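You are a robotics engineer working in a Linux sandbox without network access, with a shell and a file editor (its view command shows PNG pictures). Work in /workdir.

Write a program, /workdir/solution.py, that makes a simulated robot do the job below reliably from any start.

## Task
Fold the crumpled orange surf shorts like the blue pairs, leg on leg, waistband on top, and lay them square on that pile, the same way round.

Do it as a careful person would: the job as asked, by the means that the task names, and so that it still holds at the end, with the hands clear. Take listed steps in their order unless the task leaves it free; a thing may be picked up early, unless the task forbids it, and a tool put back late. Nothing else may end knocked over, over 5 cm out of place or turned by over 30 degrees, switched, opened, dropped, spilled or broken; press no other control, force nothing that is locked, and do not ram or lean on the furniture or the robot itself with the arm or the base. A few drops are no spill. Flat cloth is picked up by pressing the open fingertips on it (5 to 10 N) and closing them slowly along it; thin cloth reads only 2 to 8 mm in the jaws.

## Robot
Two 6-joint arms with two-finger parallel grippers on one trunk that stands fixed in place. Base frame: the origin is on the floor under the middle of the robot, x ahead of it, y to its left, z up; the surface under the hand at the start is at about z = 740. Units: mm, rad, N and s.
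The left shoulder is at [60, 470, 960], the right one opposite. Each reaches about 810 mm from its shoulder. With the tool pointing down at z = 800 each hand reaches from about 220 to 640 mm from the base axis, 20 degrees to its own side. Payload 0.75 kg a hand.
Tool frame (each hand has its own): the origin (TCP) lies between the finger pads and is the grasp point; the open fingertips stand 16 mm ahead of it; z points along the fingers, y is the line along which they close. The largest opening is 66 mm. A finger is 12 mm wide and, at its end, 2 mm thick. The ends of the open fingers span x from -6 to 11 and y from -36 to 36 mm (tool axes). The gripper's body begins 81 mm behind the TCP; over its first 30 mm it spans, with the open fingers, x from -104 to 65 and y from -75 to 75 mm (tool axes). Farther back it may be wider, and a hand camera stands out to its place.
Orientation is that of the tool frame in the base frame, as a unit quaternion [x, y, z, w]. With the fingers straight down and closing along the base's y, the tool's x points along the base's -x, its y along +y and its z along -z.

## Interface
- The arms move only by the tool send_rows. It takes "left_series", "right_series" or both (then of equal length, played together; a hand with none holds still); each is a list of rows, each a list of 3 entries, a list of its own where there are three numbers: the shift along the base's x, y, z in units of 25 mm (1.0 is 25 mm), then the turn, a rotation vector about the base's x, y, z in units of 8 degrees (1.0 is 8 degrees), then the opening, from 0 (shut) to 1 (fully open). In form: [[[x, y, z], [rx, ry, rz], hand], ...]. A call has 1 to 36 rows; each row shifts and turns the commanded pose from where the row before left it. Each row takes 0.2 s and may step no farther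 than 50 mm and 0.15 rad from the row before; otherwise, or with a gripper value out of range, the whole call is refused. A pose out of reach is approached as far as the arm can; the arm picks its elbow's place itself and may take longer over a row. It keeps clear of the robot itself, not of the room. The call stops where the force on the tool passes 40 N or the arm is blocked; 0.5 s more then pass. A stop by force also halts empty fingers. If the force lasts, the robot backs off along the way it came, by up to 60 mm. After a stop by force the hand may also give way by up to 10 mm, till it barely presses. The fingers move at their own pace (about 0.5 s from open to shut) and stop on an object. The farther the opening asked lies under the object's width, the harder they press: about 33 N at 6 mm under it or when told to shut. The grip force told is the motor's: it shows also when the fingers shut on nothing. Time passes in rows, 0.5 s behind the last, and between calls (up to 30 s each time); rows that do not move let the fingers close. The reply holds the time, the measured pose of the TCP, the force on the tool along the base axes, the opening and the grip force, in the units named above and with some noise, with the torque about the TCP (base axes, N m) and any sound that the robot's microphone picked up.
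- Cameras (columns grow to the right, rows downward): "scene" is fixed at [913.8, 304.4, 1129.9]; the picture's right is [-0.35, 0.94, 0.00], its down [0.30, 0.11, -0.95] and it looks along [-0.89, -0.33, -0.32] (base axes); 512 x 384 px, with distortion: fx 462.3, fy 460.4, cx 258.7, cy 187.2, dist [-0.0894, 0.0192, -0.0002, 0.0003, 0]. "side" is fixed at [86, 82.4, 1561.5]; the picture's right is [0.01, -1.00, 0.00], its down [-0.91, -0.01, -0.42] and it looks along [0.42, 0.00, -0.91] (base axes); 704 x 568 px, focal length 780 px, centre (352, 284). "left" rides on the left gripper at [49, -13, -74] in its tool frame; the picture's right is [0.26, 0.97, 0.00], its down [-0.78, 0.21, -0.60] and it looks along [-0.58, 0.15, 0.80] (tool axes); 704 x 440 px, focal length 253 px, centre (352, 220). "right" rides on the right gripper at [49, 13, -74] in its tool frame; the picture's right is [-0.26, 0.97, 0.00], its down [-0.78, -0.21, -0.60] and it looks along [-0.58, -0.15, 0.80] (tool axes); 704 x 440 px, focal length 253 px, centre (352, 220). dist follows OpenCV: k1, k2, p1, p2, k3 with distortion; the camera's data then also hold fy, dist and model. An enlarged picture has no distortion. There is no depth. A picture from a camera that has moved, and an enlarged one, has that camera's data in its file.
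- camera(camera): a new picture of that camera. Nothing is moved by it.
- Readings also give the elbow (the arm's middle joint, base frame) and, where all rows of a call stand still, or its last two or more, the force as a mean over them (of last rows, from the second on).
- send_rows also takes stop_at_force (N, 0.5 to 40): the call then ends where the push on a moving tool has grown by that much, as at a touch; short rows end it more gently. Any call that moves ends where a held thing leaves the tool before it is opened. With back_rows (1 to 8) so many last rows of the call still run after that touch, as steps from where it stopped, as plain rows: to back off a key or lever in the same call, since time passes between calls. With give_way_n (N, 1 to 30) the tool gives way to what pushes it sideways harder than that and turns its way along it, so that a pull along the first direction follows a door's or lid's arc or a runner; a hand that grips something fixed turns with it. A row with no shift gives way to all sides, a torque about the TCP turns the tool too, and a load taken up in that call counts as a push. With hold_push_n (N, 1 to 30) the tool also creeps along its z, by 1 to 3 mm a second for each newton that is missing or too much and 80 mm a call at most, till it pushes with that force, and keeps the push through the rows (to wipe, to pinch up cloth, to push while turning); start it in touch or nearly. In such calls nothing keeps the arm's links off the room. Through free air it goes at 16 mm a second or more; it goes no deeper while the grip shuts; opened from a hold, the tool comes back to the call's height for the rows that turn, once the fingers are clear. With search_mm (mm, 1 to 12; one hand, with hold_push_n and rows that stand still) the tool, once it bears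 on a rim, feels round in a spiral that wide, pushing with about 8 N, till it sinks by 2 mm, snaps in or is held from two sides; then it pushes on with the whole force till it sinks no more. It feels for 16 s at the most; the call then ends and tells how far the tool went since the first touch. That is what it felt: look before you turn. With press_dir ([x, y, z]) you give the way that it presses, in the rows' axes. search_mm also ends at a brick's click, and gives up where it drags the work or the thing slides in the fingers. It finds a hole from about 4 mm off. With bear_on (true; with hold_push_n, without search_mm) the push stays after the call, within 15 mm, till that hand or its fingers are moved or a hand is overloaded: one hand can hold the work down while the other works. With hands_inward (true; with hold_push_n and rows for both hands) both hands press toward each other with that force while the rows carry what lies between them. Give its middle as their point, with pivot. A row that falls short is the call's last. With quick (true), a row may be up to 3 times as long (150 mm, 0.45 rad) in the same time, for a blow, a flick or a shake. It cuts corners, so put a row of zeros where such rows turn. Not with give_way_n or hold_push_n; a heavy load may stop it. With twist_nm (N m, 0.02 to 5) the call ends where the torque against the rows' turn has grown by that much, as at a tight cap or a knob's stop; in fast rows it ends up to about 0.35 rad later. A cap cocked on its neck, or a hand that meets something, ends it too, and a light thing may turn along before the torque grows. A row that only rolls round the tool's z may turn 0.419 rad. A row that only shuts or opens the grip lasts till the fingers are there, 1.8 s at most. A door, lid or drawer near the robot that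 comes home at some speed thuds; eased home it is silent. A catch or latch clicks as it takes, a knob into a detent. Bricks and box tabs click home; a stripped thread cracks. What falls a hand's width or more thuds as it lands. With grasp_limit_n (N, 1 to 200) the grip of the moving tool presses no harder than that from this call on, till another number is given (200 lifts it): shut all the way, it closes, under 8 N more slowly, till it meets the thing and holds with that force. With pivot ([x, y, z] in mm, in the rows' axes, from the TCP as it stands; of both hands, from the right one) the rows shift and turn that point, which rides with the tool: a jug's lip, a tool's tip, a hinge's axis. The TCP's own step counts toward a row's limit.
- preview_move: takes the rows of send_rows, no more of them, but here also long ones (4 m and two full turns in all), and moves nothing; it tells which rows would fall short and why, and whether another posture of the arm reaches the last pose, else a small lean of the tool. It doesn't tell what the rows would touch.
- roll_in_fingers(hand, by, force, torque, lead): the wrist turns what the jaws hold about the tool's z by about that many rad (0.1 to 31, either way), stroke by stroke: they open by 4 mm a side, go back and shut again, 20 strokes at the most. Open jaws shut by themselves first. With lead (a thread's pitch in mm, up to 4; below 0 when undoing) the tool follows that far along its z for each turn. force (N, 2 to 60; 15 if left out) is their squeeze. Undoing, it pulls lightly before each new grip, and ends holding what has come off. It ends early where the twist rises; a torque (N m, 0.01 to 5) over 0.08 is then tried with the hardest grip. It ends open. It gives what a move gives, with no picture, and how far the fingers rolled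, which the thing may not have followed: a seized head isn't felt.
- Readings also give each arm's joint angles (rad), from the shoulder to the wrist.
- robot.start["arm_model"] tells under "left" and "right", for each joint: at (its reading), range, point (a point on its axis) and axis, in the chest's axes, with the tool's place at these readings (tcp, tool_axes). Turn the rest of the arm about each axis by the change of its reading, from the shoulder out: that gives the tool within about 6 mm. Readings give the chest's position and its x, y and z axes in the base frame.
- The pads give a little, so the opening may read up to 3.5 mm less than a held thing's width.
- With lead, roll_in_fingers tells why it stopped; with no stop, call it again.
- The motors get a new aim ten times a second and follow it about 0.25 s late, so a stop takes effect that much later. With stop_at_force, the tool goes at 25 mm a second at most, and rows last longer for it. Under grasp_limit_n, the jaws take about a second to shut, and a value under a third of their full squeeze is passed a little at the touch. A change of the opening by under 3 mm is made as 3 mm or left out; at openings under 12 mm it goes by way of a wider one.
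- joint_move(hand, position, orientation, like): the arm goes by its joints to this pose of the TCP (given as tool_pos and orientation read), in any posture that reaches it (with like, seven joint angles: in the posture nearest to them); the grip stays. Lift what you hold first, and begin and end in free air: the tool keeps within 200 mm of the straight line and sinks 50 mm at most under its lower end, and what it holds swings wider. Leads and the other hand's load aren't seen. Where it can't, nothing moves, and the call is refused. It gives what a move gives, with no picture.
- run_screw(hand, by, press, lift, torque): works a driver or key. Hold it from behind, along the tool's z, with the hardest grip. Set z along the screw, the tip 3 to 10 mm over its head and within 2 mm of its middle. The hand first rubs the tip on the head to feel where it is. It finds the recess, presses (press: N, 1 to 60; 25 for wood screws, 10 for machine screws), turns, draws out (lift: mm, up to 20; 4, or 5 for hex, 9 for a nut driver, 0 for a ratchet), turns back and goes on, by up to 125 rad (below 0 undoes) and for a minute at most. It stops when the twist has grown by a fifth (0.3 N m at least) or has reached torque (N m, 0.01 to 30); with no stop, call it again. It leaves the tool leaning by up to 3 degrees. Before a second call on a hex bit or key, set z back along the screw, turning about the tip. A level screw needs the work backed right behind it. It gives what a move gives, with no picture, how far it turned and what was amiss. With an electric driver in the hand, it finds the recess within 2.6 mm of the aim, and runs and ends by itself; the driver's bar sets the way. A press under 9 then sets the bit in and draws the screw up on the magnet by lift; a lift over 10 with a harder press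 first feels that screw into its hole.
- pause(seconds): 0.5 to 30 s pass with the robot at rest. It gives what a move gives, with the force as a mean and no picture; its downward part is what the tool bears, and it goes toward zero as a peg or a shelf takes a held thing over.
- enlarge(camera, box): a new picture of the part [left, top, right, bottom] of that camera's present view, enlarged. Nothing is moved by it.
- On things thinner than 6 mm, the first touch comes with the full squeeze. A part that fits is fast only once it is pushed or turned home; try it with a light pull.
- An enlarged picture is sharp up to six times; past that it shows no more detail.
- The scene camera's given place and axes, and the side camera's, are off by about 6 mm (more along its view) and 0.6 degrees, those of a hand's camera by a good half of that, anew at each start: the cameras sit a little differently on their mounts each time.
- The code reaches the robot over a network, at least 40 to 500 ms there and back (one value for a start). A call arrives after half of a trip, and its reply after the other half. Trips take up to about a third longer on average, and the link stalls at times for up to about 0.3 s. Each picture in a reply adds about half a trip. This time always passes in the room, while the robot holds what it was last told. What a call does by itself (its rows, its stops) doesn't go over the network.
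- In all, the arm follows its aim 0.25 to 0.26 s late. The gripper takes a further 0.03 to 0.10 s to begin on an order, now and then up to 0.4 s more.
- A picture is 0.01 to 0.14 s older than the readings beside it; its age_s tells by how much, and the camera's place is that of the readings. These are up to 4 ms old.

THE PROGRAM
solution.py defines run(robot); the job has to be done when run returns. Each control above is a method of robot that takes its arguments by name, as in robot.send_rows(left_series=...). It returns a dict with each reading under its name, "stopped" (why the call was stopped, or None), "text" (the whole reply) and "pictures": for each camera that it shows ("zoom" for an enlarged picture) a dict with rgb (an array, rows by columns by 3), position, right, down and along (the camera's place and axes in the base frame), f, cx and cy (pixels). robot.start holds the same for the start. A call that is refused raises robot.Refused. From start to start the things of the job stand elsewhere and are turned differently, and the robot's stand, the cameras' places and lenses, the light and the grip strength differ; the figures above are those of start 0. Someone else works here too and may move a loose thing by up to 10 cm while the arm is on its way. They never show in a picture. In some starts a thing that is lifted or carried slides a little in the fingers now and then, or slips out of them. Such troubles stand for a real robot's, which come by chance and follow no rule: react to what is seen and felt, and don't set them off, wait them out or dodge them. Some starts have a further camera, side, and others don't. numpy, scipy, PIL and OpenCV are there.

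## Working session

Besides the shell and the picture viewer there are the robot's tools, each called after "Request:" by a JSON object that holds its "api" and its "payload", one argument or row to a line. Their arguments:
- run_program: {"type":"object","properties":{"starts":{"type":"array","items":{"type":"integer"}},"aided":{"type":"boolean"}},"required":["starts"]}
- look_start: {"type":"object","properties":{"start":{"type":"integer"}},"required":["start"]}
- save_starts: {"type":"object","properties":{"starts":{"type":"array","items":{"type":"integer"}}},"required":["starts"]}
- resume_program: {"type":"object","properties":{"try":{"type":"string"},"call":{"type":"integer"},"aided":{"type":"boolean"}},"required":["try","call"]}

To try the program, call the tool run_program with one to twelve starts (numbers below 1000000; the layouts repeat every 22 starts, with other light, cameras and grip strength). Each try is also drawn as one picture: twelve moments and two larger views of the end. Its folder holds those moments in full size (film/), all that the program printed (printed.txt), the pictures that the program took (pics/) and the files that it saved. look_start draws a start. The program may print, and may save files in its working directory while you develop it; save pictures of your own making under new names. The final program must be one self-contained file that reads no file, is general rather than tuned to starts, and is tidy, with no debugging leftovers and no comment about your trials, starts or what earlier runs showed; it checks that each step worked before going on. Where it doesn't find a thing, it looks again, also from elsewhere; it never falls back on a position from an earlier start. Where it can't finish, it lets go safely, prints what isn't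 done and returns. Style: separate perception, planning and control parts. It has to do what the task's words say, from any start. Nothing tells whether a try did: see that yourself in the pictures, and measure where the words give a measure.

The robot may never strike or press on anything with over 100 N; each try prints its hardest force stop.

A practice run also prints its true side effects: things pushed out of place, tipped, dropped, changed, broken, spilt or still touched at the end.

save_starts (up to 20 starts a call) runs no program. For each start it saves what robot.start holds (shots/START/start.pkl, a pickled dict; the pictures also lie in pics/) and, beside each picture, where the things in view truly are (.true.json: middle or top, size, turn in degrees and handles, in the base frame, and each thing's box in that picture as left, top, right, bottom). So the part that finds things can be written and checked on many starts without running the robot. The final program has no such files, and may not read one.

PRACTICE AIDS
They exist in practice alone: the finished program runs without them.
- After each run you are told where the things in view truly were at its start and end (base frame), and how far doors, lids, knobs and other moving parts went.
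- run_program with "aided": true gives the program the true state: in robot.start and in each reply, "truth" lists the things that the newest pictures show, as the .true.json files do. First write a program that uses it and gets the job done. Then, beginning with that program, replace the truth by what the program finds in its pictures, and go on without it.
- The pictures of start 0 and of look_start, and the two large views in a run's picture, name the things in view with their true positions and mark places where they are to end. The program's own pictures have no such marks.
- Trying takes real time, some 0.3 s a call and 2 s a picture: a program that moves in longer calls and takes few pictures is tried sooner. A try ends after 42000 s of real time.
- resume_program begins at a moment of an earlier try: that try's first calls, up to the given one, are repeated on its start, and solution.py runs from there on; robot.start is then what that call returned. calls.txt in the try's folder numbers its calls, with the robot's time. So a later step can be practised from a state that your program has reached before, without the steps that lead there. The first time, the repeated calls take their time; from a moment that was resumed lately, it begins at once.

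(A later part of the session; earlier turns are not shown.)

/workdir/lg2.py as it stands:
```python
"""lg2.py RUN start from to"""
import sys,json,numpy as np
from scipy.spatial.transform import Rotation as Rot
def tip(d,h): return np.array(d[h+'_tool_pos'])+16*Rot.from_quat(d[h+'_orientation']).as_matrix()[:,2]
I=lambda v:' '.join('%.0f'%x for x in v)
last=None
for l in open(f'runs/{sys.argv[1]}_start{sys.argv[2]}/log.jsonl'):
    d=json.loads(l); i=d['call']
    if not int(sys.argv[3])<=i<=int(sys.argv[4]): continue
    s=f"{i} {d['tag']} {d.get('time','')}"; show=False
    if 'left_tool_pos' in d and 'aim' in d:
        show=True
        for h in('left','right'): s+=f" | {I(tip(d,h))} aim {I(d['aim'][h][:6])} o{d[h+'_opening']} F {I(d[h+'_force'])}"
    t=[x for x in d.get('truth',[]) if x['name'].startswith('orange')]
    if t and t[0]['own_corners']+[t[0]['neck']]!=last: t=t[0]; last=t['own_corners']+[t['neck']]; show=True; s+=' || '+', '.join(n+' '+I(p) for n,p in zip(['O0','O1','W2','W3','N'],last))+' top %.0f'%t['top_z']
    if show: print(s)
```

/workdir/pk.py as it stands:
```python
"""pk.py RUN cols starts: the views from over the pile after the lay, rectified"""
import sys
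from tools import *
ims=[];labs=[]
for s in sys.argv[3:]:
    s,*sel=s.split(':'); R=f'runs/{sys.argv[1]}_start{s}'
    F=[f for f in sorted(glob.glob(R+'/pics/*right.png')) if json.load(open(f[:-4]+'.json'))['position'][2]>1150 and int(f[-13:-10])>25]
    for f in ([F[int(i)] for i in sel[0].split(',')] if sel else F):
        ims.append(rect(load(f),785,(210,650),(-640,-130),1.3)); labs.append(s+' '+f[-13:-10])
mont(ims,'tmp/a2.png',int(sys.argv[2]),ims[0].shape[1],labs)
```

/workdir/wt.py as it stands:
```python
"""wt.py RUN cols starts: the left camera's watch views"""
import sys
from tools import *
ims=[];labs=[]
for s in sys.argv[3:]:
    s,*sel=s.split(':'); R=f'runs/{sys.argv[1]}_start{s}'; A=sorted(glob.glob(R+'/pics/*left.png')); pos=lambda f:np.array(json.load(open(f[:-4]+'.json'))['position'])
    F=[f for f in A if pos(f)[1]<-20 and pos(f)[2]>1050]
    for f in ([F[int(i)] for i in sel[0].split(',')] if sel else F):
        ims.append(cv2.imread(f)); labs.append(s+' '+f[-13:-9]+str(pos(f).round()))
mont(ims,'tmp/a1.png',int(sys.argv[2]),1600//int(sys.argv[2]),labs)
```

```bash
cd /workdir && ls runs | tail -13 && python pk.py 039 4 22:-1 24:-1 26:-1 27:-1 32:-1 34:-1 38:-1 39:-1 18:-1 20:-1 28:-1 && python geo2.py 'runs/039_start*' | cut -c1-210
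```

```text
038_start9
039_start18
039_start20
039_start22
039_start24
039_start26
039_start27
039_start28
039_start30
039_start32
039_start34
039_start38
039_start39
039_start18  aimH  503 -170 slide    5   12 slideC    5    2 dW    2  -20 dN    2  -25 dO   22   29 | pre CN 247 HW 262 post CN 220 HW 230 CH 206 up CN 205 HW 206 o 7.4
      packet: N  258   -0 hip   -2  260 W  260  175 LH 262 O  183  263  210  247 | O rel. H-N: [306  82 140] [306  81 140] [308  99 132] [313 103 131] [313 107 130] [315  97 133] [309  90 132] [304  82 144] [30
039_start20  aimH  507  -56 slide    2    9 slideC    2   -0 dW   -3   -7 dN    0  -14 dO   16   22 | pre CN 257 HW 262 post CN 243 HW 248 CH 202 up CN 226 HW 226 o 6.8
      packet: N  268   -0 hip   -0  261 W  265  176 LH 265 O  176  269  202  244 | O rel. H-N: [311  91 142] [311  91 142] [317 105 136] [317 108 130] [317 111 131] [320 104 136] [322  98 141] [321  95 141] [31
039_start22  aimH  517 -150 slide    2   14 slideC    7    0 dW   -6  -19 dN   -2  -25 dO   20   32 | pre CN 256 HW 272 post CN 230 HW 241 CH 204 up CN 215 HW 220 o 6.3
      packet: N  250    0 hip    2  256 W  256  170 LH 254 O  198  256  213  282 | O rel. H-N: [299  85 149] [300  86 148] [301  97 144] [299  99 141] [300 100 142] [306  92 150] [305  87 153] [305  86 163] [30
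039_start24  aimH  521 -153 slide    3    8 slideC    5   -1 dW  -12  -21 dN  -11  -35 dO   22   24 | pre CN 258 HW 268 post CN 224 HW 243 CH 215 up CN 212 HW 225 o 6.7
      packet: N  244    0 hip  -36  257 W  237  177 LH 272 O  133  282  186  274 | O rel. H-N: [311  57 148] [311  57 149] [319  76 151] [317  77 151] [321  80 146] [328  77 145] [327  76 150] [326  76 151] [32
039_start26  aimH  494 -172 slide    5   10 slideC    8   -4 dW  -18  -12 dN  -16  -32 dO   12   20 | pre CN 267 HW 280 post CN 240 HW 261 CH 197 up CN 221 HW 237 o 7.0
      packet: N  262    0 hip  -11  273 W  262  178 LH 273 O  146  291  179  272 | O rel. H-N: [322  57 146] [322  57 146] [327  80 141] [330  88 134] [327  89 131] [322  80 138] [326  74 141] [325  71 147] [32
039_start27  aimH  502 -148 slide    3   14 slideC    7    0 dW   -1  -19 dN    1  -24 dO   26   26 | pre CN 253 HW 268 post CN 229 HW 236 CH 206 up CN 213 HW 216 o 7.4
      packet: N  258   -0 hip  -13  260 W  256  173 LH 269 O  151  264  194  252 | O rel. H-N: [310  74 130] [310  73 130] [314  88 124] [317  95 123] [315  96 124] [321  91 124] [319  84 123] [316  79 130] [31
039_start28  aimH  489 -140 slide    4   15 slideC    0   -0 dW    0  -17 dN    4  -23 dO   19   20 | pre CN 250 HW 258 post CN 227 HW 227 CH 195 up CN 209 HW 205 o 7.4
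      packet: N  255   -0 hip   26  262 W  270  158 LH 244 O  225  215  246  196 | O rel. H-N: [302  95 141] [302  95 141] [306 118 134] [310 130 131] [315 134 127] [313 128 131] [305 119 134] [301 112 133] [30
039_start30  aimH  510 -136 slide    3   10 slideC    6    0 dW   -8  -16 dN   -5  -26 dO   16   22 | pre CN 257 HW 277 post CN 232 HW 254 CH 216 up CN 224 HW 240 o 10.1
039_start32  aimH  506 -162 slide    4    9 slideC    3    1 dW   -8  -20 dN   -7  -29 dO   20   28 | pre CN 247 HW 272 post CN 218 HW 245 CH 200 up CN 210 HW 221 o 6.7
      packet: N  255    0 hip   -1  261 W  267  170 LH 268 O  188  274  219  270 | O rel. H-N: [290  59 146] [290  59 146] [295  83 142] [297  84 142] [302  82 143] [305  79 151] [304  81 149] [305  83 147] [30
039_start34  aimH  517 -144 slide    2    9 slideC    7   -1 dW  -12  -14 dN  -11  -24 dO   21   28 | pre CN 266 HW 280 post CN 243 HW 259 CH 218 up CN 227 HW 243 o 10.1
      packet: N  256    0 hip  -26  274 W  263  169 LH 289 O  139  303  168  291 | O rel. H-N: [322  50 142] [322  51 142] [325  66 144] [331  69 142] [332  71 139] [336  60 141] [332  55 151] [331  55 153] [33
039_start38  aimH  495 -151 slide    4   10 slideC    4   -0 dW   -8  -18 dN   -1  -24 dO   17   32 | pre CN 264 HW 280 post CN 240 HW 254 CH 204 up CN 224 HW 232 o 6.6
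      packet: N  256    0 hip   -8  275 W  267  164 LH 275 O  154  295  183  277 | O rel. H-N: [307  68 139] [306  68 139] [310  85 135] [315  85 131] [317  85 134] [320  78 138] [322  70 147] [315  69 148] [31
039_start39  aimH  537  -48 slide    1   16 slideC    8    5 dW    2  -12 dN    2  -15 dO   38   40 | pre CN 260 HW 269 post CN 240 HW 241 CH 204 up CN 231 HW 223 o 7.4
      packet: N  260   -0 hip   -6  247 W  260  175 LH 266 O  185  250  178  277 | O rel. H-N: [308  80 134] [308  80 134] [311  94 129] [310  91 130] [311  92 131] [317  86 131] [315  81 139] [314  79 138] [31
```

View /workdir/tmp/a2.png

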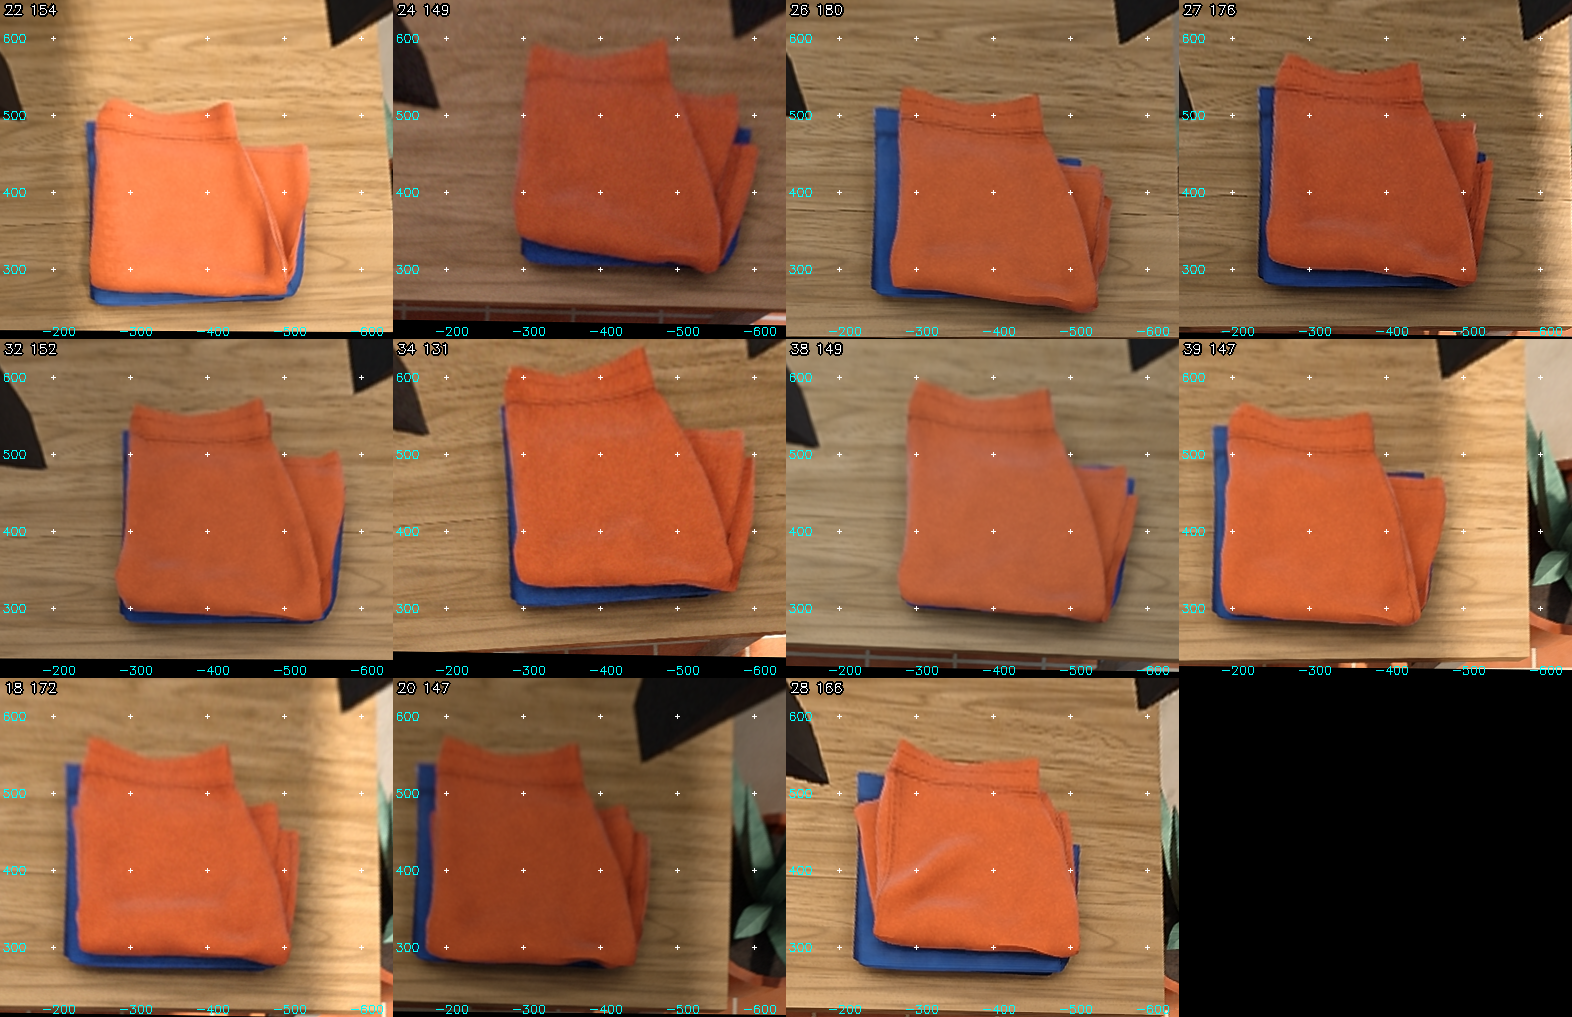

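```bash
cd /workdir && ls -l --time-style=full-iso runs/039_start{22,28}/film.png runs/039_start22/solution.py | cut -c30-; cat > tmp/fit5.py <<'E'
import sys,re,glob,numpy as np
from scipy.optimize import least_squares
np.set_printoptions(suppress=True,precision=1,linewidth=200)
def F(t): t=np.radians(t); return np.array([[np.cos(t),-np.sin(t)],[np.sin(t),np.cos(t)]])
RUNS={}
for R in sorted(sum([glob.glob(g) for g in sys.argv[1:]],[])):
    st=[(np.array(m[:2],float),np.array(m[2:4],float),float(m[4])) for m in re.findall(r'g (-?\d+) (-?\d+) K (-?\d+) (-?\d+) t(-?\d+)',open(R+'/printed.txt').read())]
    if st: RUNS[R[5:]]=st
if __name__=='__main__':
  rows=[]
  for R,st in RUNS.items():
    print(R,' | '.join('%.0f %.0f'%tuple(F(t)@(g-k)) for g,k,t in st))
    for i,(a,b) in enumerate(zip(st,st[1:])):
        t=(a[2]+b[2])/2; u=F(t)@(b[0]-a[0]); l=np.linalg.norm(u); c=lambda s:s[1]+np.array([130,0])@F(s[2])
        if l>18: rows.append((np.degrees(np.arctan2(u[1],-u[0])),l,*(F(t)@(c(b)-c(a))/l),np.radians(b[2]-a[2])*220/l,i,t))
  rows=np.array(rows)
  for name,sel in (('first',rows[:,5]==0),('later',rows[:,5]>0)):
    for lo in range(-50,90,10):
        r=rows[sel&(rows[:,0]>=lo)&(rows[:,0]<lo+10)]
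        if len(r): print(name,'phi %4.0f n %2d t %3.0f  mid %5.2f %5.2f rot %5.2f  sd %.2f %.2f %.2f'%(r[:,0].mean(),len(r),r[:,6].mean(),*r[:,2:5].mean(0),*r[:,2:5].std(0)))
E
python tmp/fit5.py 'runs/039_start*'
```

```text
719 1970-01-01 00:00:00.000000000 +0000 runs/039_start22/film.png
915 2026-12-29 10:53:32.875434398 +0000 runs/039_start22/solution.py
923 1970-01-01 00:00:00.000000000 +0000 runs/039_start28/film.png
039_start18 27 201 | 30 217 | 26 214 | 28 213 | 24 210 | 24 203 | 20 199 | 14 196 | 12 194
039_start20 37 215 | 27 219 | 23 215 | 24 211 | 25 203 | 26 199 | 20 198 | 19 193 | 18 194 | 17 194
039_start22 18 214 | 19 215 | 15 209 | 18 208 | 16 202 | 13 199 | 11 199 | 14 199 | 14 198
039_start24 27 209 | 16 204 | 20 205 | 19 202 | 17 204 | 14 206 | 14 207 | 13 207
039_start26 11 213 | 9 218 | 1 216 | 5 215 | 0 207 | 1 206 | 0 203 | -6 201 | -2 201 | -6 198
039_start27 26 202 | 29 215 | 18 212 | 19 213 | 19 208 | 14 203 | 9 201 | 6 200 | 4 199
039_start28 35 196 | 37 215 | 35 220 | 32 219 | 35 214 | 31 207 | 25 203 | 25 201 | 24 199
039_start30 -6 224 | -40 230 | -50 216
039_start32 41 200 | 32 204 | 28 200 | 28 200 | 28 199 | 30 204 | 31 209 | 32 209
039_start34 27 208 | 26 218 | 26 219 | 33 221 | 32 220 | 31 220 | 27 219 | 27 218
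039_start38 35 202 | 34 204 | 31 199 | 30 198 | 27 193 | 26 195 | 27 194 | 24 194 | 24 194
039_start39 34 209 | 28 208 | 33 207 | 39 205 | 34 204 | 33 204 | 31 202 | 28 202 | 29 202
first phi   18 n  1 t  46  mid -0.26  0.65 rot -0.52  sd 0.00 0.00 0.00
first phi   20 n  1 t  43  mid -0.34  0.43 rot -0.60  sd 0.00 0.00 0.00
first phi   33 n  3 t  47  mid -0.41  0.66 rot -0.34  sd 0.10 0.02 0.03
first phi   46 n  4 t  50  mid -0.57  0.51 rot -0.00  sd 0.03 0.18 0.31
first phi   53 n  3 t  50  mid -0.66  0.55 rot  0.13  sd 0.18 0.04 0.20
later phi  -42 n  1 t   5  mid  0.14 -0.08 rot -0.72  sd 0.00 0.00 0.00
later phi  -34 n 25 t  20  mid  0.08 -0.02 rot -0.95  sd 0.04 0.07 0.08
later phi  -27 n 14 t  19  mid  0.07  0.04 rot -0.97  sd 0.04 0.08 0.08
later phi  -15 n  4 t  35  mid  0.03  0.28 rot -1.01  sd 0.07 0.07 0.10
later phi   -6 n  1 t  32  mid -0.04  0.39 rot -1.05  sd 0.00 0.00 0.00
later phi   18 n  3 t  22  mid -0.35  0.57 rot -0.66  sd 0.11 0.10 0.11
later phi   25 n  4 t  39  mid -0.47  0.67 rot -0.50  sd 0.03 0.03 0.09
later phi   33 n  3 t  47  mid -0.59  0.76 rot -0.29  sd 0.15 0.04 0.14
later phi   44 n  3 t  46  mid -0.75  0.73 rot  0.01  sd 0.12 0.03 0.15
later phi   55 n  7 t  53  mid -0.79  0.72 rot  0.31  sd 0.14 0.09 0.19
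later phi   64 n  2 t  45  mid -0.51  0.81 rot  0.11  sd 0.03 0.07 0.03
later phi   71 n  1 t  68  mid -0.89  0.66 rot  0.51  sd 0.00 0.00 0.00
```

```bash
cd /workdir && python wt.py 039 4 30:1,2,3,-1 26:1,2,4,6; python lg2.py 039 30 88 103 | cut -c1-260
```

```text
88 cam left  || O0 547 -314 793, O1 535 -324 774, W2 462 141 745, W3 450 130 781, N 288 142 765 top 804
89 move 108.8 | 285 -85 770 aim 282 -92 773 90 9 -4 o46.2 F -3 9 0 | 498 -138 747 aim 504 -137 753 0 0 0 o65.9 F 7 6 -2
91 move 112.6 | 297 -115 746 aim 291 -115 736 90 11 -4 o8.8 F -0 3 10 | 512 -126 745 aim 510 -136 723 0 0 0 o11.1 F -1 -1 15 || O0 564 -287 793, O1 551 -306 774, W2 454 131 746, W3 442 108 786, N 283 116 768 top 803
92 move 114.5 | 292 -107 827 aim 291 -115 846 90 12 -4 o8.6 F 0 2 -3 | 485 -141 825 aim 492 -134 843 0 0 0 o10.1 F 0 0 -4 || O0 559 -284 788, O1 548 -301 774, W2 468 103 746, W3 455 79 786, N 298 108 765 top 850
93 move 117.0 | 347 -76 1041 aim 343 -75 1065 90 28 0 o4.6 F 5 -11 2 | 543 -72 1019 aim 545 -75 1040 0 27 0 o9.9 F -1 -0 -3 || O0 585 -89 842, O1 338 -192 742, W2 408 -25 741, W3 463 13 796, N 301 5 833 top 1056
94 move 123.2 | 370 -224 809 aim 365 -233 822 41 53 0 o2.7 F -3 10 2 | 512 -368 820 aim 516 -369 822 -49 22 12 o7.8 F 5 1 -2 || O0 655 -298 749, O1 431 -110 741, W2 584 -95 741, W3 636 -152 780, N 490 -41 793 top 840
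95 move 125.2 | 318 -105 888 aim 320 -108 912 41 17 0 o22.7 F 0 -1 -2 | 512 -368 820 aim 516 -369 822 -49 22 12 o7.8 F 6 2 -2 || O0 655 -299 749, O1 431 -110 741, W2 584 -95 741, W3 636 -152 780, N 489 -42 793 top 840
96 move 126.5 | 253 -170 1057 aim 255 -169 1080 55 49 24 o65.7 F -0 -2 -2 | 511 -368 820 aim 516 -369 822 -49 22 12 o7.8 F 5 1 -3
98 move 128.6 | 254 -169 1060 aim 255 -169 1080 55 49 24 o65.7 F 0 -2 -1 | 525 -417 808 aim 534 -422 805 -35 18 21 o7.8 F -4 2 2 || O0 659 -324 747, O1 433 -139 741, W2 599 -106 741, W3 640 -191 777, N 494 -79 792 top 828
100 move 130.3 | 254 -170 1060 aim 255 -169 1080 55 49 24 o65.7 F 0 -3 -1 | 552 -465 807 aim 559 -472 805 -27 13 27 o7.8 F -6 3 2 || O0 674 -364 748, O1 435 -185 741, W2 604 -123 741, W3 653 -236 776, N 504 -125 785 top 826
102 move 132.2 | 254 -169 1061 aim 255 -169 1080 55 49 24 o65.7 F 1 -3 -1 | 591 -503 805 aim 597 -511 805 -16 6 29 o7.8 F -8 3 1 || O0 695 -386 746, O1 440 -213 741, W2 603 -151 741, W3 666 -266 775, N 509 -169 786 top 824
103 cam left  || O0 695 -386 746, O1 440 -213 741, W2 603 -151 741, W3 666 -266 775, N 510 -169 786 top 824
```

View /workdir/tmp/a1.png

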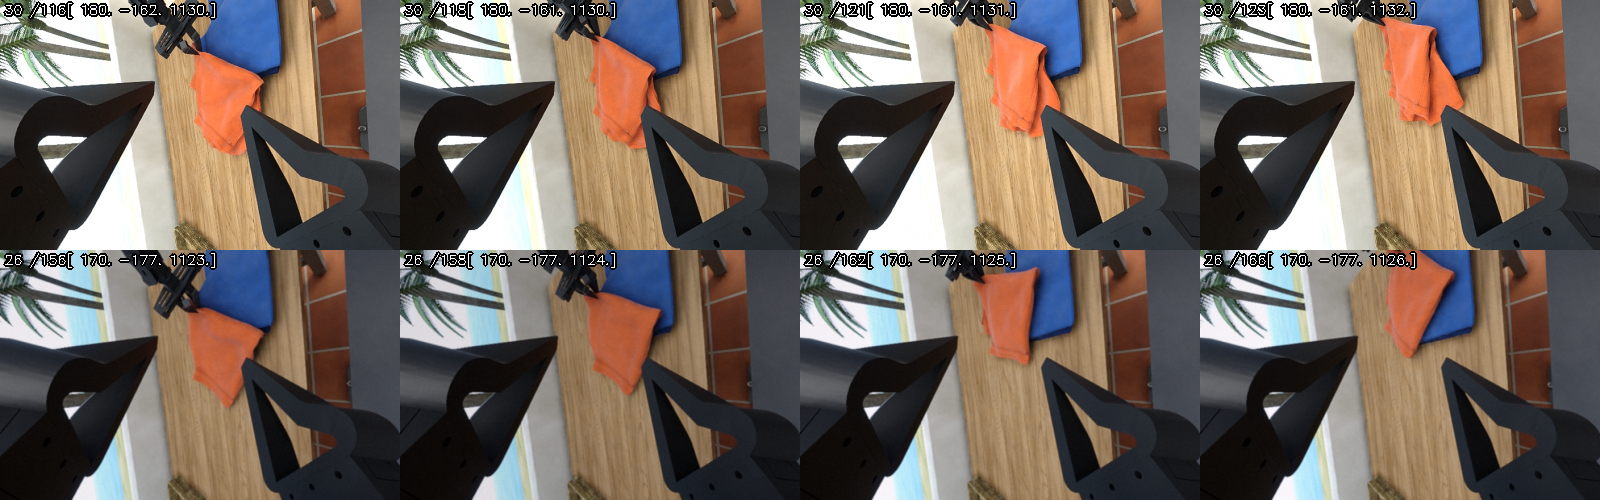

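View /workdir/runs/039_start30/film.png

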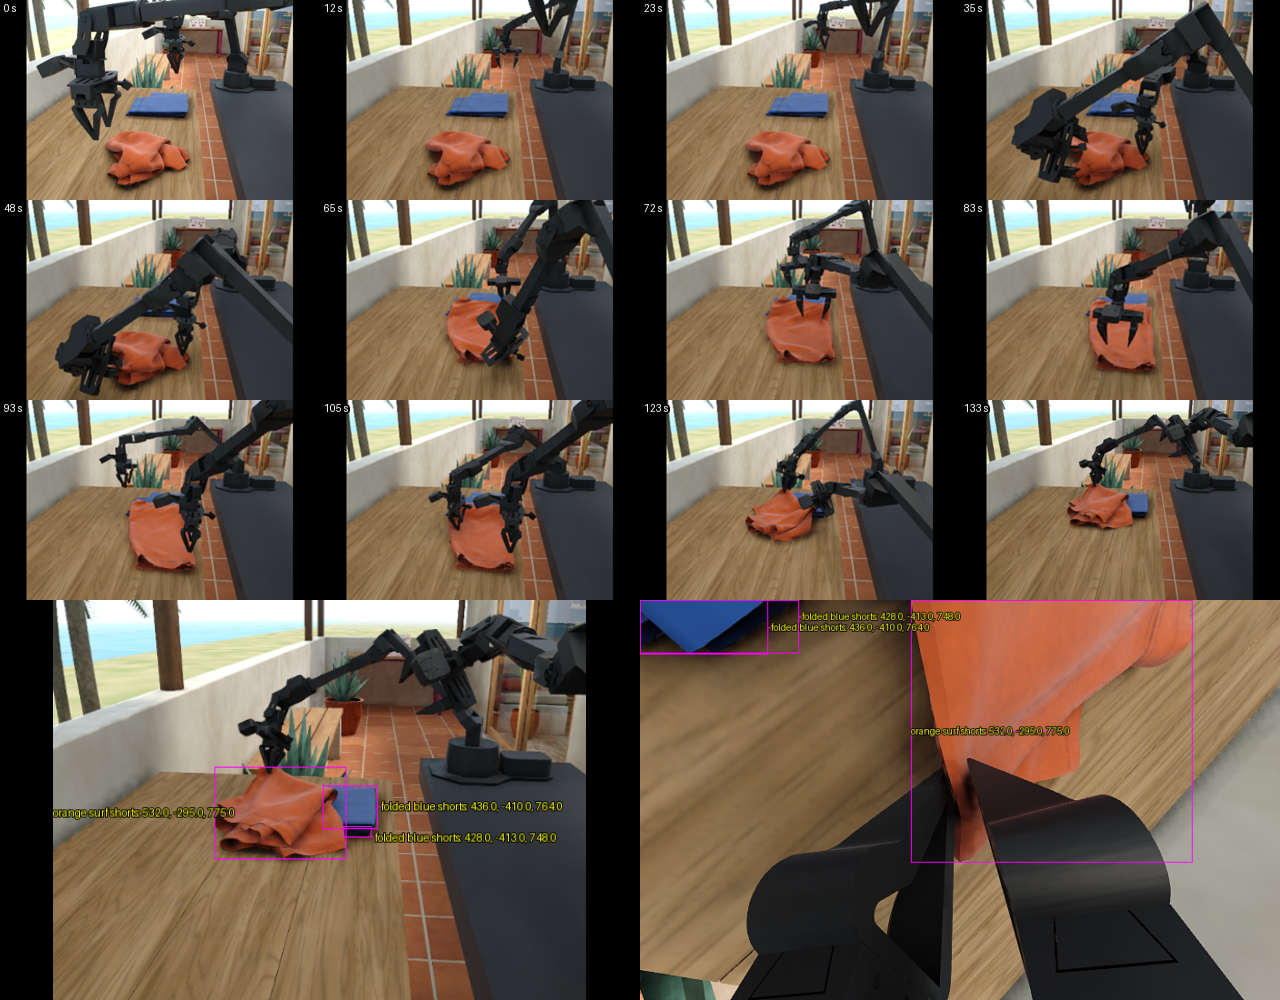

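```bash
cd /workdir && wc -l src/*.py && cat src/a_base.py && cat src/c_planning.py
```

```text
   60 src/a_base.py
  384 src/b_perception.py
  389 src/c_planning.py
  179 src/d_control.py
  253 src/e_job.py
 1265 total
"""Fold the orange surf shorts leg on leg, then across, and lay them on the blue pile.

1. The left hand takes the middle of the waistband and the right hand both inner hems. Lifted
   so, the shorts fall leg on leg, and they are drawn out flat on the table.
2. One hand holds them down while the other wipes the legs smooth.
3. Both hands take them across the hips and lay them down legs first, aslant on the pile.
4. The right hand tows them square onto the pile, while the left hand's camera watches.

Lengths are in mm and angles in degrees, in the base frame.
"""
import re
from copy import copy
from dataclasses import dataclass, field, replace
from typing import Callable

import cv2
import numpy as np
from scipy.optimize import least_squares
from scipy.spatial.transform import Rotation

LEFT, RIGHT = "left", "right"
HANDS = (LEFT, RIGHT)
SHOULDER = {LEFT: np.array([60.0, 470, 960]), RIGHT: np.array([60.0, -470, 960])}
TABLE = 740.0
TIP = 16.0  # from the TCP to the fingertips
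WRIST = 215.7  # from the wrist to the fingertips
UP = np.array([0.0, 0, 1])


class Failed(Exception):
    """A step did not work; the message says what is not done."""


def heading(angle):
    return np.array([np.cos(np.radians(angle)), np.sin(np.radians(angle)), 0.0])


def axes_at(turn):
    """Ahead and to the left, for a thing that is turned by that much."""
    return np.array([heading(turn), heading(turn + 90)])


def angle_of(vector):
    return float(np.degrees(np.arctan2(vector[1], vector[0])))


def wrap(angle, centre=0.0):
    return (angle - centre + 180) % 360 - 180 + centre


def at_height(point, z):
    return np.array([point[0], point[1], z], float)


def offset(point, turn, ahead, left, z):
    return at_height(point + ahead * heading(turn) + left * heading(turn + 90), z)


def flat_distance(a, b):
    return float(np.hypot(a[0] - b[0], a[1] - b[1]))


# ------------------------------------------------------------------------------ planning

STRETCH = 586.0  # from the shoulder to the wrist, a little short of the arm's end
FULL_STRETCH = 594.0
LEAST_BEND = 10.0  # of the wrist; when it is straight, the forearm spins


@dataclass(frozen=True)
class Pose:
    """A hand's fingertips. At yaw 0 the fingers close along y. They lean from straight down
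    by `out` away from the shoulder and by `across` to the left of that."""

    hand: str
    tip: np.ndarray
    yaw: float
    out: float = 0.0
    across: float = 0.0
    opening: float = 1.0

    @property
    def bearing(self):
        return angle_of(self.tip - SHOULDER[self.hand])

    @property
    def axes(self):
        lean = self.out * heading(self.bearing - 90) + self.across * heading(self.bearing)
        turn = Rotation.from_rotvec(np.radians(lean)) * Rotation.from_rotvec(np.radians(self.yaw * UP))
        return turn.as_matrix() * [-1, 1, -1]

    def but(self, **changes):
        return replace(self, **changes)

    def moved(self, shift, **changes):
        return replace(self, tip=self.tip + shift, **changes)

    def leaning(self, toward, by):
        out, across, _ = by * heading(toward - self.bearing)
        return self.but(out=out, across=across)

    def pointing_at(self, point):
        way = point - self.tip
        return self.leaning(angle_of(way), np.degrees(np.arctan2(np.hypot(*way[:2]), -way[2])))

    def wrist(self, out):
        """How far out from the shoulder and how far above it the wrist is at that lean."""
        x, y, z = self.tip - SHOULDER[self.hand]
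        lean = np.radians(np.hypot(out, self.across))
        per_degree = np.radians(1) * np.sinc(lean / np.pi) * WRIST
        r = np.hypot(np.hypot(x, y) - per_degree * out, per_degree * self.across)
        return r, z + WRIST * np.cos(lean)

    def stretch(self, out):
        """The wrist's distance from the shoulder; low down, the shoulder's stop adds to it."""
        r, z = self.wrist(out)
        return np.maximum(np.hypot(r, z), np.where(z < 60, np.hypot(r - 302.3, z - 46.8) + 296, 0))

    def in_reach(self, limit=STRETCH):
        """This pose, leaning out no more than the arm needs to get there."""
        if self.stretch(self.out) <= limit:
            return self
        outs = np.arange(self.out, 125, 0.25)
        stretches = self.stretch(outs)
        return self.but(out=outs[np.argmax(stretches <= max(limit, stretches.min() + 2))])

    def reachable(self):
        pose = self.in_reach(FULL_STRETCH)
        r, z = pose.wrist(pose.out)
        forearm = np.degrees(np.arctan2(z, r) - np.arccos(min(np.hypot(r, z) / 606, 1)))
        return pose.stretch(pose.out) <= FULL_STRETCH and forearm + 90 - pose.out >= LEAST_BEND

    def level(self, roll=0.0):
        """This pose with both fingertips at one height, or the right one lower by `roll`. It
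        leans along the pads to get there, and the yaw gives way to the reach."""
        off = wrap(2 * (self.yaw - self.bearing)) / 2
        for give in np.linspace(0, off, 12):
            for lean in range(0, 53, 2):
                yaw = self.yaw - give
                way = lean * heading(self.bearing + off - give) + roll * heading(yaw + 90)
                pose = self.but(yaw=yaw).leaning(angle_of(way), np.linalg.norm(way))
                if pose.stretch(pose.out) <= STRETCH:
                    return pose
        return pose

    def toward(self, other, share):
        names = ("tip", "yaw", "out", "across", "opening")
        return self.but(**{name: (1 - share) * getattr(self, name) + share * getattr(other, name)
                           for name in names})


def pose_from_reading(reading, last):
    """The pose that the hand reads; the yaw's count of turns and the opening are from `last`."""
    axes = Rotation.from_quat(reading[last.hand + "_orientation"]).as_matrix()
    tip = np.array(reading[last.hand + "_tool_pos"]) + TIP * axes[:, 2]
    pose = last.but(tip=tip, yaw=0.0).pointing_at(tip + axes[:, 2])
    x, y, _ = pose.axes.T @ axes[:, 0]
    return pose.but(yaw=wrap(-np.degrees(np.arctan2(y, x)), last.yaw))


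def row_between(start, end):
    a, b = start.axes, end.axes
    shift = end.tip - start.tip - TIP * (b[:, 2] - a[:, 2])
    turn = np.degrees(Rotation.from_matrix(b @ a.T).as_rotvec())
    return [(shift / 25).tolist(), (turn / 8).tolist(), float(np.clip(end.opening, 0, 1))]


def steps_between(starts, ends, count, pace):
    """At least `count` steps for each hand, none longer than `pace` plain rows."""
    while True:
        steps = {hand: [] for hand in starts}
        longest = 0.0
        for hand, last in starts.items():
            limit = max(STRETCH, last.stretch(last.out), ends[hand].stretch(ends[hand].out)) + 0.01
            for i in range(1, count + 1):
                pose = starts[hand].toward(ends[hand], i / count).in_reach(limit)
                row = row_between(last, pose)
                longest = max(longest, np.linalg.norm(row[0]) / 1.98, np.linalg.norm(row[1]) / 1.06)
                steps[hand].append((pose, row))
                last = pose
        if longest <= pace:
            return steps
        count = max(count + 1, int(count * longest / pace))


@dataclass
class Grasp:
    """Where the fingers start to close, the way in to there, and how the hand shifts as they
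    close. `correct` makes a better grasp from a close view, or None if it shows no cloth."""

    pose: Pose
    way_in: np.ndarray
    rake: np.ndarray = field(default_factory=lambda: np.zeros(3))
    correct: Callable = None

    def hover(self, height):
        return self.pose.moved(-self.way_in / abs(self.way_in[2]) * height).in_reach()

    def closing(self, share, rise=0.0):
        return self.pose.moved(self.rake * share + rise * UP, opening=self.pose.opening * (1 - share))


def slanted(pose):
    """A way in along the fingers and a little sideways, which keeps the cloth in view."""
    return pose.axes[:, 2] + 0.3 * pose.axes[:, 0] - 0.3 * UP


# Where the hands look from: the first pose, and others for a second look.
TABLE_VIEWS = [Pose(LEFT, np.array(tip, float), yaw).pointing_at(np.array(spot, float))
               for tip, yaw, spot in (((250, 400, 1200), -25, (290, 60, 760)),
                                      ((280, 300, 1220), 0, (340, 200, 760)),
                                      ((280, 200, 1200), -25, (330, -100, 760)))]
PILE_PLACES = [np.array([295.0, y, 764]) for y in (-220, -100, -340)]
ASIDE = {LEFT: Pose(LEFT, np.array([330.0, 400, 960]), 0),
         RIGHT: Pose(RIGHT, np.array([330.0, -620, 1000]), 0)}


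def sighting(hand, spot, yaw, distance, behind):
    """The pose from which the spot shows that far ahead of the fingertips and that far behind
    them, on the camera's side. The hand leans no more than it must."""
    pose = Pose(hand, spot, yaw)
    for out in range(60):
        pose = pose.but(out=out)
        pose = pose.but(tip=spot - pose.axes @ [behind, 0, distance])
        if pose.stretch(out) <= STRETCH:
            break
    return pose


def pile_view(near):
    """From high up, for a pile with that near left corner."""
    tip = offset(near, 0, -95, -158, 1200)
    return Pose(RIGHT, tip, 15).pointing_at(offset(near, 0, 25, -118, 760))


def watch_pose(pile):
    """The camera looks along the pile's left edge, so that heights hardly shift what it sees."""
    return Pose(LEFT, pile.place(-45, -70, 1080), 55, 49, 24)


def plan_draw_nearer(heap):
    """Where to press on the heap and how to shift it for the right hand; None if it reaches."""
    if flat_distance(heap.hems, SHOULDER[RIGHT]) < 622:
        return None
    x = np.clip(heap.hems[0], 300, 325)
    y = SHOULDER[RIGHT][1] + np.sqrt(560 ** 2 - (x - SHOULDER[RIGHT][0]) ** 2)
    press = Pose(LEFT, offset(heap.hems, heap.turn, 132, 14, 737), 90)
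    return press, np.array([x, y, heap.hems[2]]) - heap.hems


def spatula(corner_, turn, depth, z, opening=1.0):
    """The left hand, tipped over, with its lower fingertip that deep under the band's corner."""
    lean = np.radians(55)
    to_middle = 33 * opening * (np.cos(lean) * heading(turn - 90) + np.sin(lean) * UP)
    tip = offset(corner_, turn, 5, -depth, z) + to_middle
    return Pose(LEFT, tip, turn, opening=opening).leaning(turn - 90, 55)


def hems_grasp(tips, turn, z):
    """Both inner hems between the fingers. Where the hand has to lean over to get there, its
    lower finger rakes them toward the other one."""
    pose = Pose(RIGHT, offset(tips, turn, 24, 2, z), turn + 15)
    level, rake = pose.level(), np.zeros(3)
    if np.hypot(level.out, level.across) <= 26 and abs(level.yaw - pose.yaw) < 1:
        pose = level.moved(max(0, 54 * level.axes[:, 2] @ heading(turn) - 5) * heading(turn))
    else:
        pose = pose.in_reach()
        slope = abs(pose.axes[2, 1])
        rake = 14 * min(1, slope / 0.3) * heading(turn + 105) - 31 * slope * UP
        pose = pose.but(out=pose.moved(rake).in_reach().out).moved((33 * slope + 1) * UP)

    def correct(view):
        seen = HEM_TIPS.close_up(view, tips, turn)
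        return None if seen is None else hems_grasp(seen, turn, z)

    return Grasp(pose, slanted(pose), rake, correct)


# How far the waistband is from the pile's left edge: as the shorts are laid leg on leg, with
# their hems on the pile, and once their hip has been drawn clear of it.
GAP_LAID, GAP_DRAWN = 335.0, 385.0
SPAN = 392.0  # from the hand at the waistband to the one at the hems


def hands_along(pile, out=250, z=1150, yaw=-90):
    """The hands that carry the waistband and the hems, that far out from where they lay them."""
    x, y = min(pile.near[0] + 15 + out, 705), pile.near[1] - 18 + GAP_LAID
    return (Pose(LEFT, np.array([x, y, z]), yaw, opening=0).leaning(-90, 45),
            Pose(RIGHT, np.array([x, y - SPAN, z + 25]), 85, opening=0))


def plan_leg_on_leg(pile):
    """Out, and down toward the robot, which draws the hanging shorts flat."""
    return [(rows, *hands_along(pile, *place)) for rows, *place in (
        (3, 385, 1085), (3, 350, 1000), (8, 85, 815, -70), (4, 0, 760, -45))]


def plan_wipe(half, pile):
    """Where the left hand holds the shorts down, and where the right one's stroke starts and
    ends. The stroke keeps to the part that lies on the pile."""
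    pile_edge = half.place(0, 190, 0)[1] - pile.place(190, 0, 0)[1]
    course = half.turn - 60
    start = Pose(RIGHT, half.place(max(360, pile_edge + 38), 195, 762), course + 180).level()
    pin = Pose(LEFT, half.place(150, 95, 722), 90).level()
    return pin, start, start.moved(85 * heading(course)).level()


FOLD_AT = 258.0  # the fold across the hips: how far down from the waistband,
HIP_AT = 279.0  # and how far from the band's outer end the right hand takes it
HIP_INSET = 46.0


def fold_grasp(edge):
    """The leg-on-leg fold at that point, one finger on the table beside it."""
    pose = Pose(LEFT, offset(edge, 0, 12, 0, 731), 90, opening=0.7).level()

    def correct(view):
        seen = edge_point(view, edge, 180)
        return None if seen is None else fold_grasp(seen)

    return Grasp(pose, slanted(pose), 10 * heading(pose.yaw - 90), correct)


def hip_grasp(edge, band_end, z):
    """Both legs just inside the side seam, which runs through about that point."""
    def along_seam(point):
        short = HIP_AT - flat_distance(point - [HIP_INSET, 0, 0], band_end)
        return point + short * heading(-78)

    edge = along_seam(along_seam(edge))
    pose = Pose(RIGHT, offset(edge, 0, -HIP_INSET, 0, z), 0).level()

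    def correct(view):
        seen = edge_point(view, edge, 0)
        return None if seen is None else hip_grasp(seen, band_end, z)

    return Grasp(pose, pose.axes[:, 2] - 0.3 * UP, correct=correct)


SLANT = 42.0  # the left arm reaches the pile's near corner only, so the shorts land turned


def hands_across(fold, span, turn, low):
    """The hands that carry the fold across the hips; the right one is lower by `low`."""
    while not Pose(LEFT, fold, 0).reachable():
        fold = fold + [0, 2, 0]
    hip = offset(fold, turn, 25 - low, -span, fold[2] - low)
    return (Pose(LEFT, fold, turn, opening=0),
            Pose(RIGHT, hip, turn - 90, opening=0).leaning(turn, 25 - low))


def plan_hang(fold, span, pile):
    top = np.array([pile.near[0] + 45, fold[1] + 40, 1065])
    return [(3, *hands_across(offset(fold, 0, 10, 15, 900), span, 90, 25)),
            (5, *hands_across(top, span, 90, 25))]


def plan_lay(span, pile):
    """The legs touch down first; drawn toward the robot, the waistband comes to lie on them."""
    turn = pile.turn + SLANT
    return [(rows, *hands_across(offset(pile.place(66, -8, z), turn, back, 0, z), span, turn, low))
            for rows, back, z, low in ((10, 255, 1075, 25), (3, 245, 985, 25), (6, 120, 900, 15),
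                                       (4, 45, 850, 5), (3, 0, 822, 0))]


# The folded shorts follow the hip corner that they are towed by as a trailer follows its hitch.
AXLE = (150.0, 12.0)  # along and across from their near left corner
PACKET_LENGTH = 270.0
TOW_HEIGHT = 805.0


@dataclass(frozen=True)
class Packet:
    """The folded shorts in tow: the grip, their near left corner and their turn."""

    grip: np.ndarray
    near: np.ndarray
    turn: float

    @classmethod
    def laid(cls, grip, span, turn):
        return cls(grip, offset(grip, turn, -30, span + 18, 0), turn)

    @property
    def far(self):
        return self.near + PACKET_LENGTH * heading(self.turn)

    @property
    def axle(self):
        return offset(self.near, self.turn, AXLE[0], -AXLE[1], 0)

    def rolled(self, distance, swing):
        """After the axle has rolled that far on an arc that turns the shorts by `swing`."""
        axle = self.axle + distance * heading(angle_of(self.grip - self.axle) + swing / 2)
        grip, near = (axle + (point - self.axle)[:2] @ axes_at(swing) for point in (self.grip, self.near))
        return Packet(at_height(grip, TOW_HEIGHT), near, self.turn + swing)

    def seen_at(self, grip, near, far):
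        """Put right by the grip as read, and by the left corners where they fit the shorts' shape."""
        if near is None or not 165 < flat_distance(near, grip) < 265:
            return Packet(grip, self.near + grip - self.grip, self.turn)
        if far is None or not 215 < flat_distance(near, far) < 330:
            return Packet(grip, near, self.turn + wrap(angle_of(near - grip) - angle_of(self.near - self.grip)))
        return Packet(grip, near, angle_of(far - near))

    def misses(self, pile):
        """How far the corners are from their places, each in units of what will do. The shorts
        are a little smaller than the pile, so these places lie inside its edges."""
        near, far, grip = pile.measure(np.array([self.near, self.far, self.grip]))
        return np.array([(near[0] - 4) / 9, (grip[0] - 31) / 12, (near[1] - 6) / 6, (far[1] - 9) / 6])

    def hand(self, pile, lead):
        lean = np.clip((pile.measure(self.grip)[0] - 60) / 6, 0, 30)
        return Pose(RIGHT, self.grip + lead, self.turn - 90, opening=0).leaning(self.turn, lean).in_reach()


def plan_tow(packet, pile):
    """The packet at every few millimetres of the hand's way: a long pull and then a swing bring
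    it square onto the pile. Cloth cannot be pushed, so the swing keeps some pull in reserve."""
    def costs(values):
        pull, steer, creep, swing = values
        return [*packet.rolled(pull, steer).rolled(creep, swing).misses(pile),
                (creep - 0.6 * abs(swing)) / 25, steer / 30, max(0, steer) / 5, max(0, swing) / 2]

    best = least_squares(costs, [50, -1, 15, min(pile.turn - packet.turn, -1)],
                         bounds=([0, -60, 0, -80], [250, 15, 100, 15]), x_scale=[4, 1, 4, 1]).x
    way = []
    for distance, swing in best.reshape(2, 2):
        count = int(np.hypot(distance, 4.2 * swing) / 4) + 1
        for _ in range(count):
            packet = packet.rolled(distance / count, swing / count)
            way.append(packet)
    return way


def first_stretch(way):
    """A few points on the first part of that way; the nearer its end, the shorter the part."""
    count = min(len(way), int(np.clip(0.6 * len(way), 6, 14)))
    return way[count - 1::-5][::-1]


SPREAD_Z, SPREAD_OPEN, SPREAD_IN = 762, 0.6, 32


def plan_spread(lie, pile):
    """Where to press on the legs' outer corner, and the stroke that draws it to the pile's edge."""
    short = min(-lie.over["right"], 45)
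    spot = pile.place(lie.hems - 50, PILE_SIZE[1] + lie.over["right"] - SPREAD_IN, SPREAD_Z)
    return Pose(RIGHT, spot, pile.turn - 90, opening=SPREAD_OPEN), (short + 8) * heading(pile.turn - 95)
```

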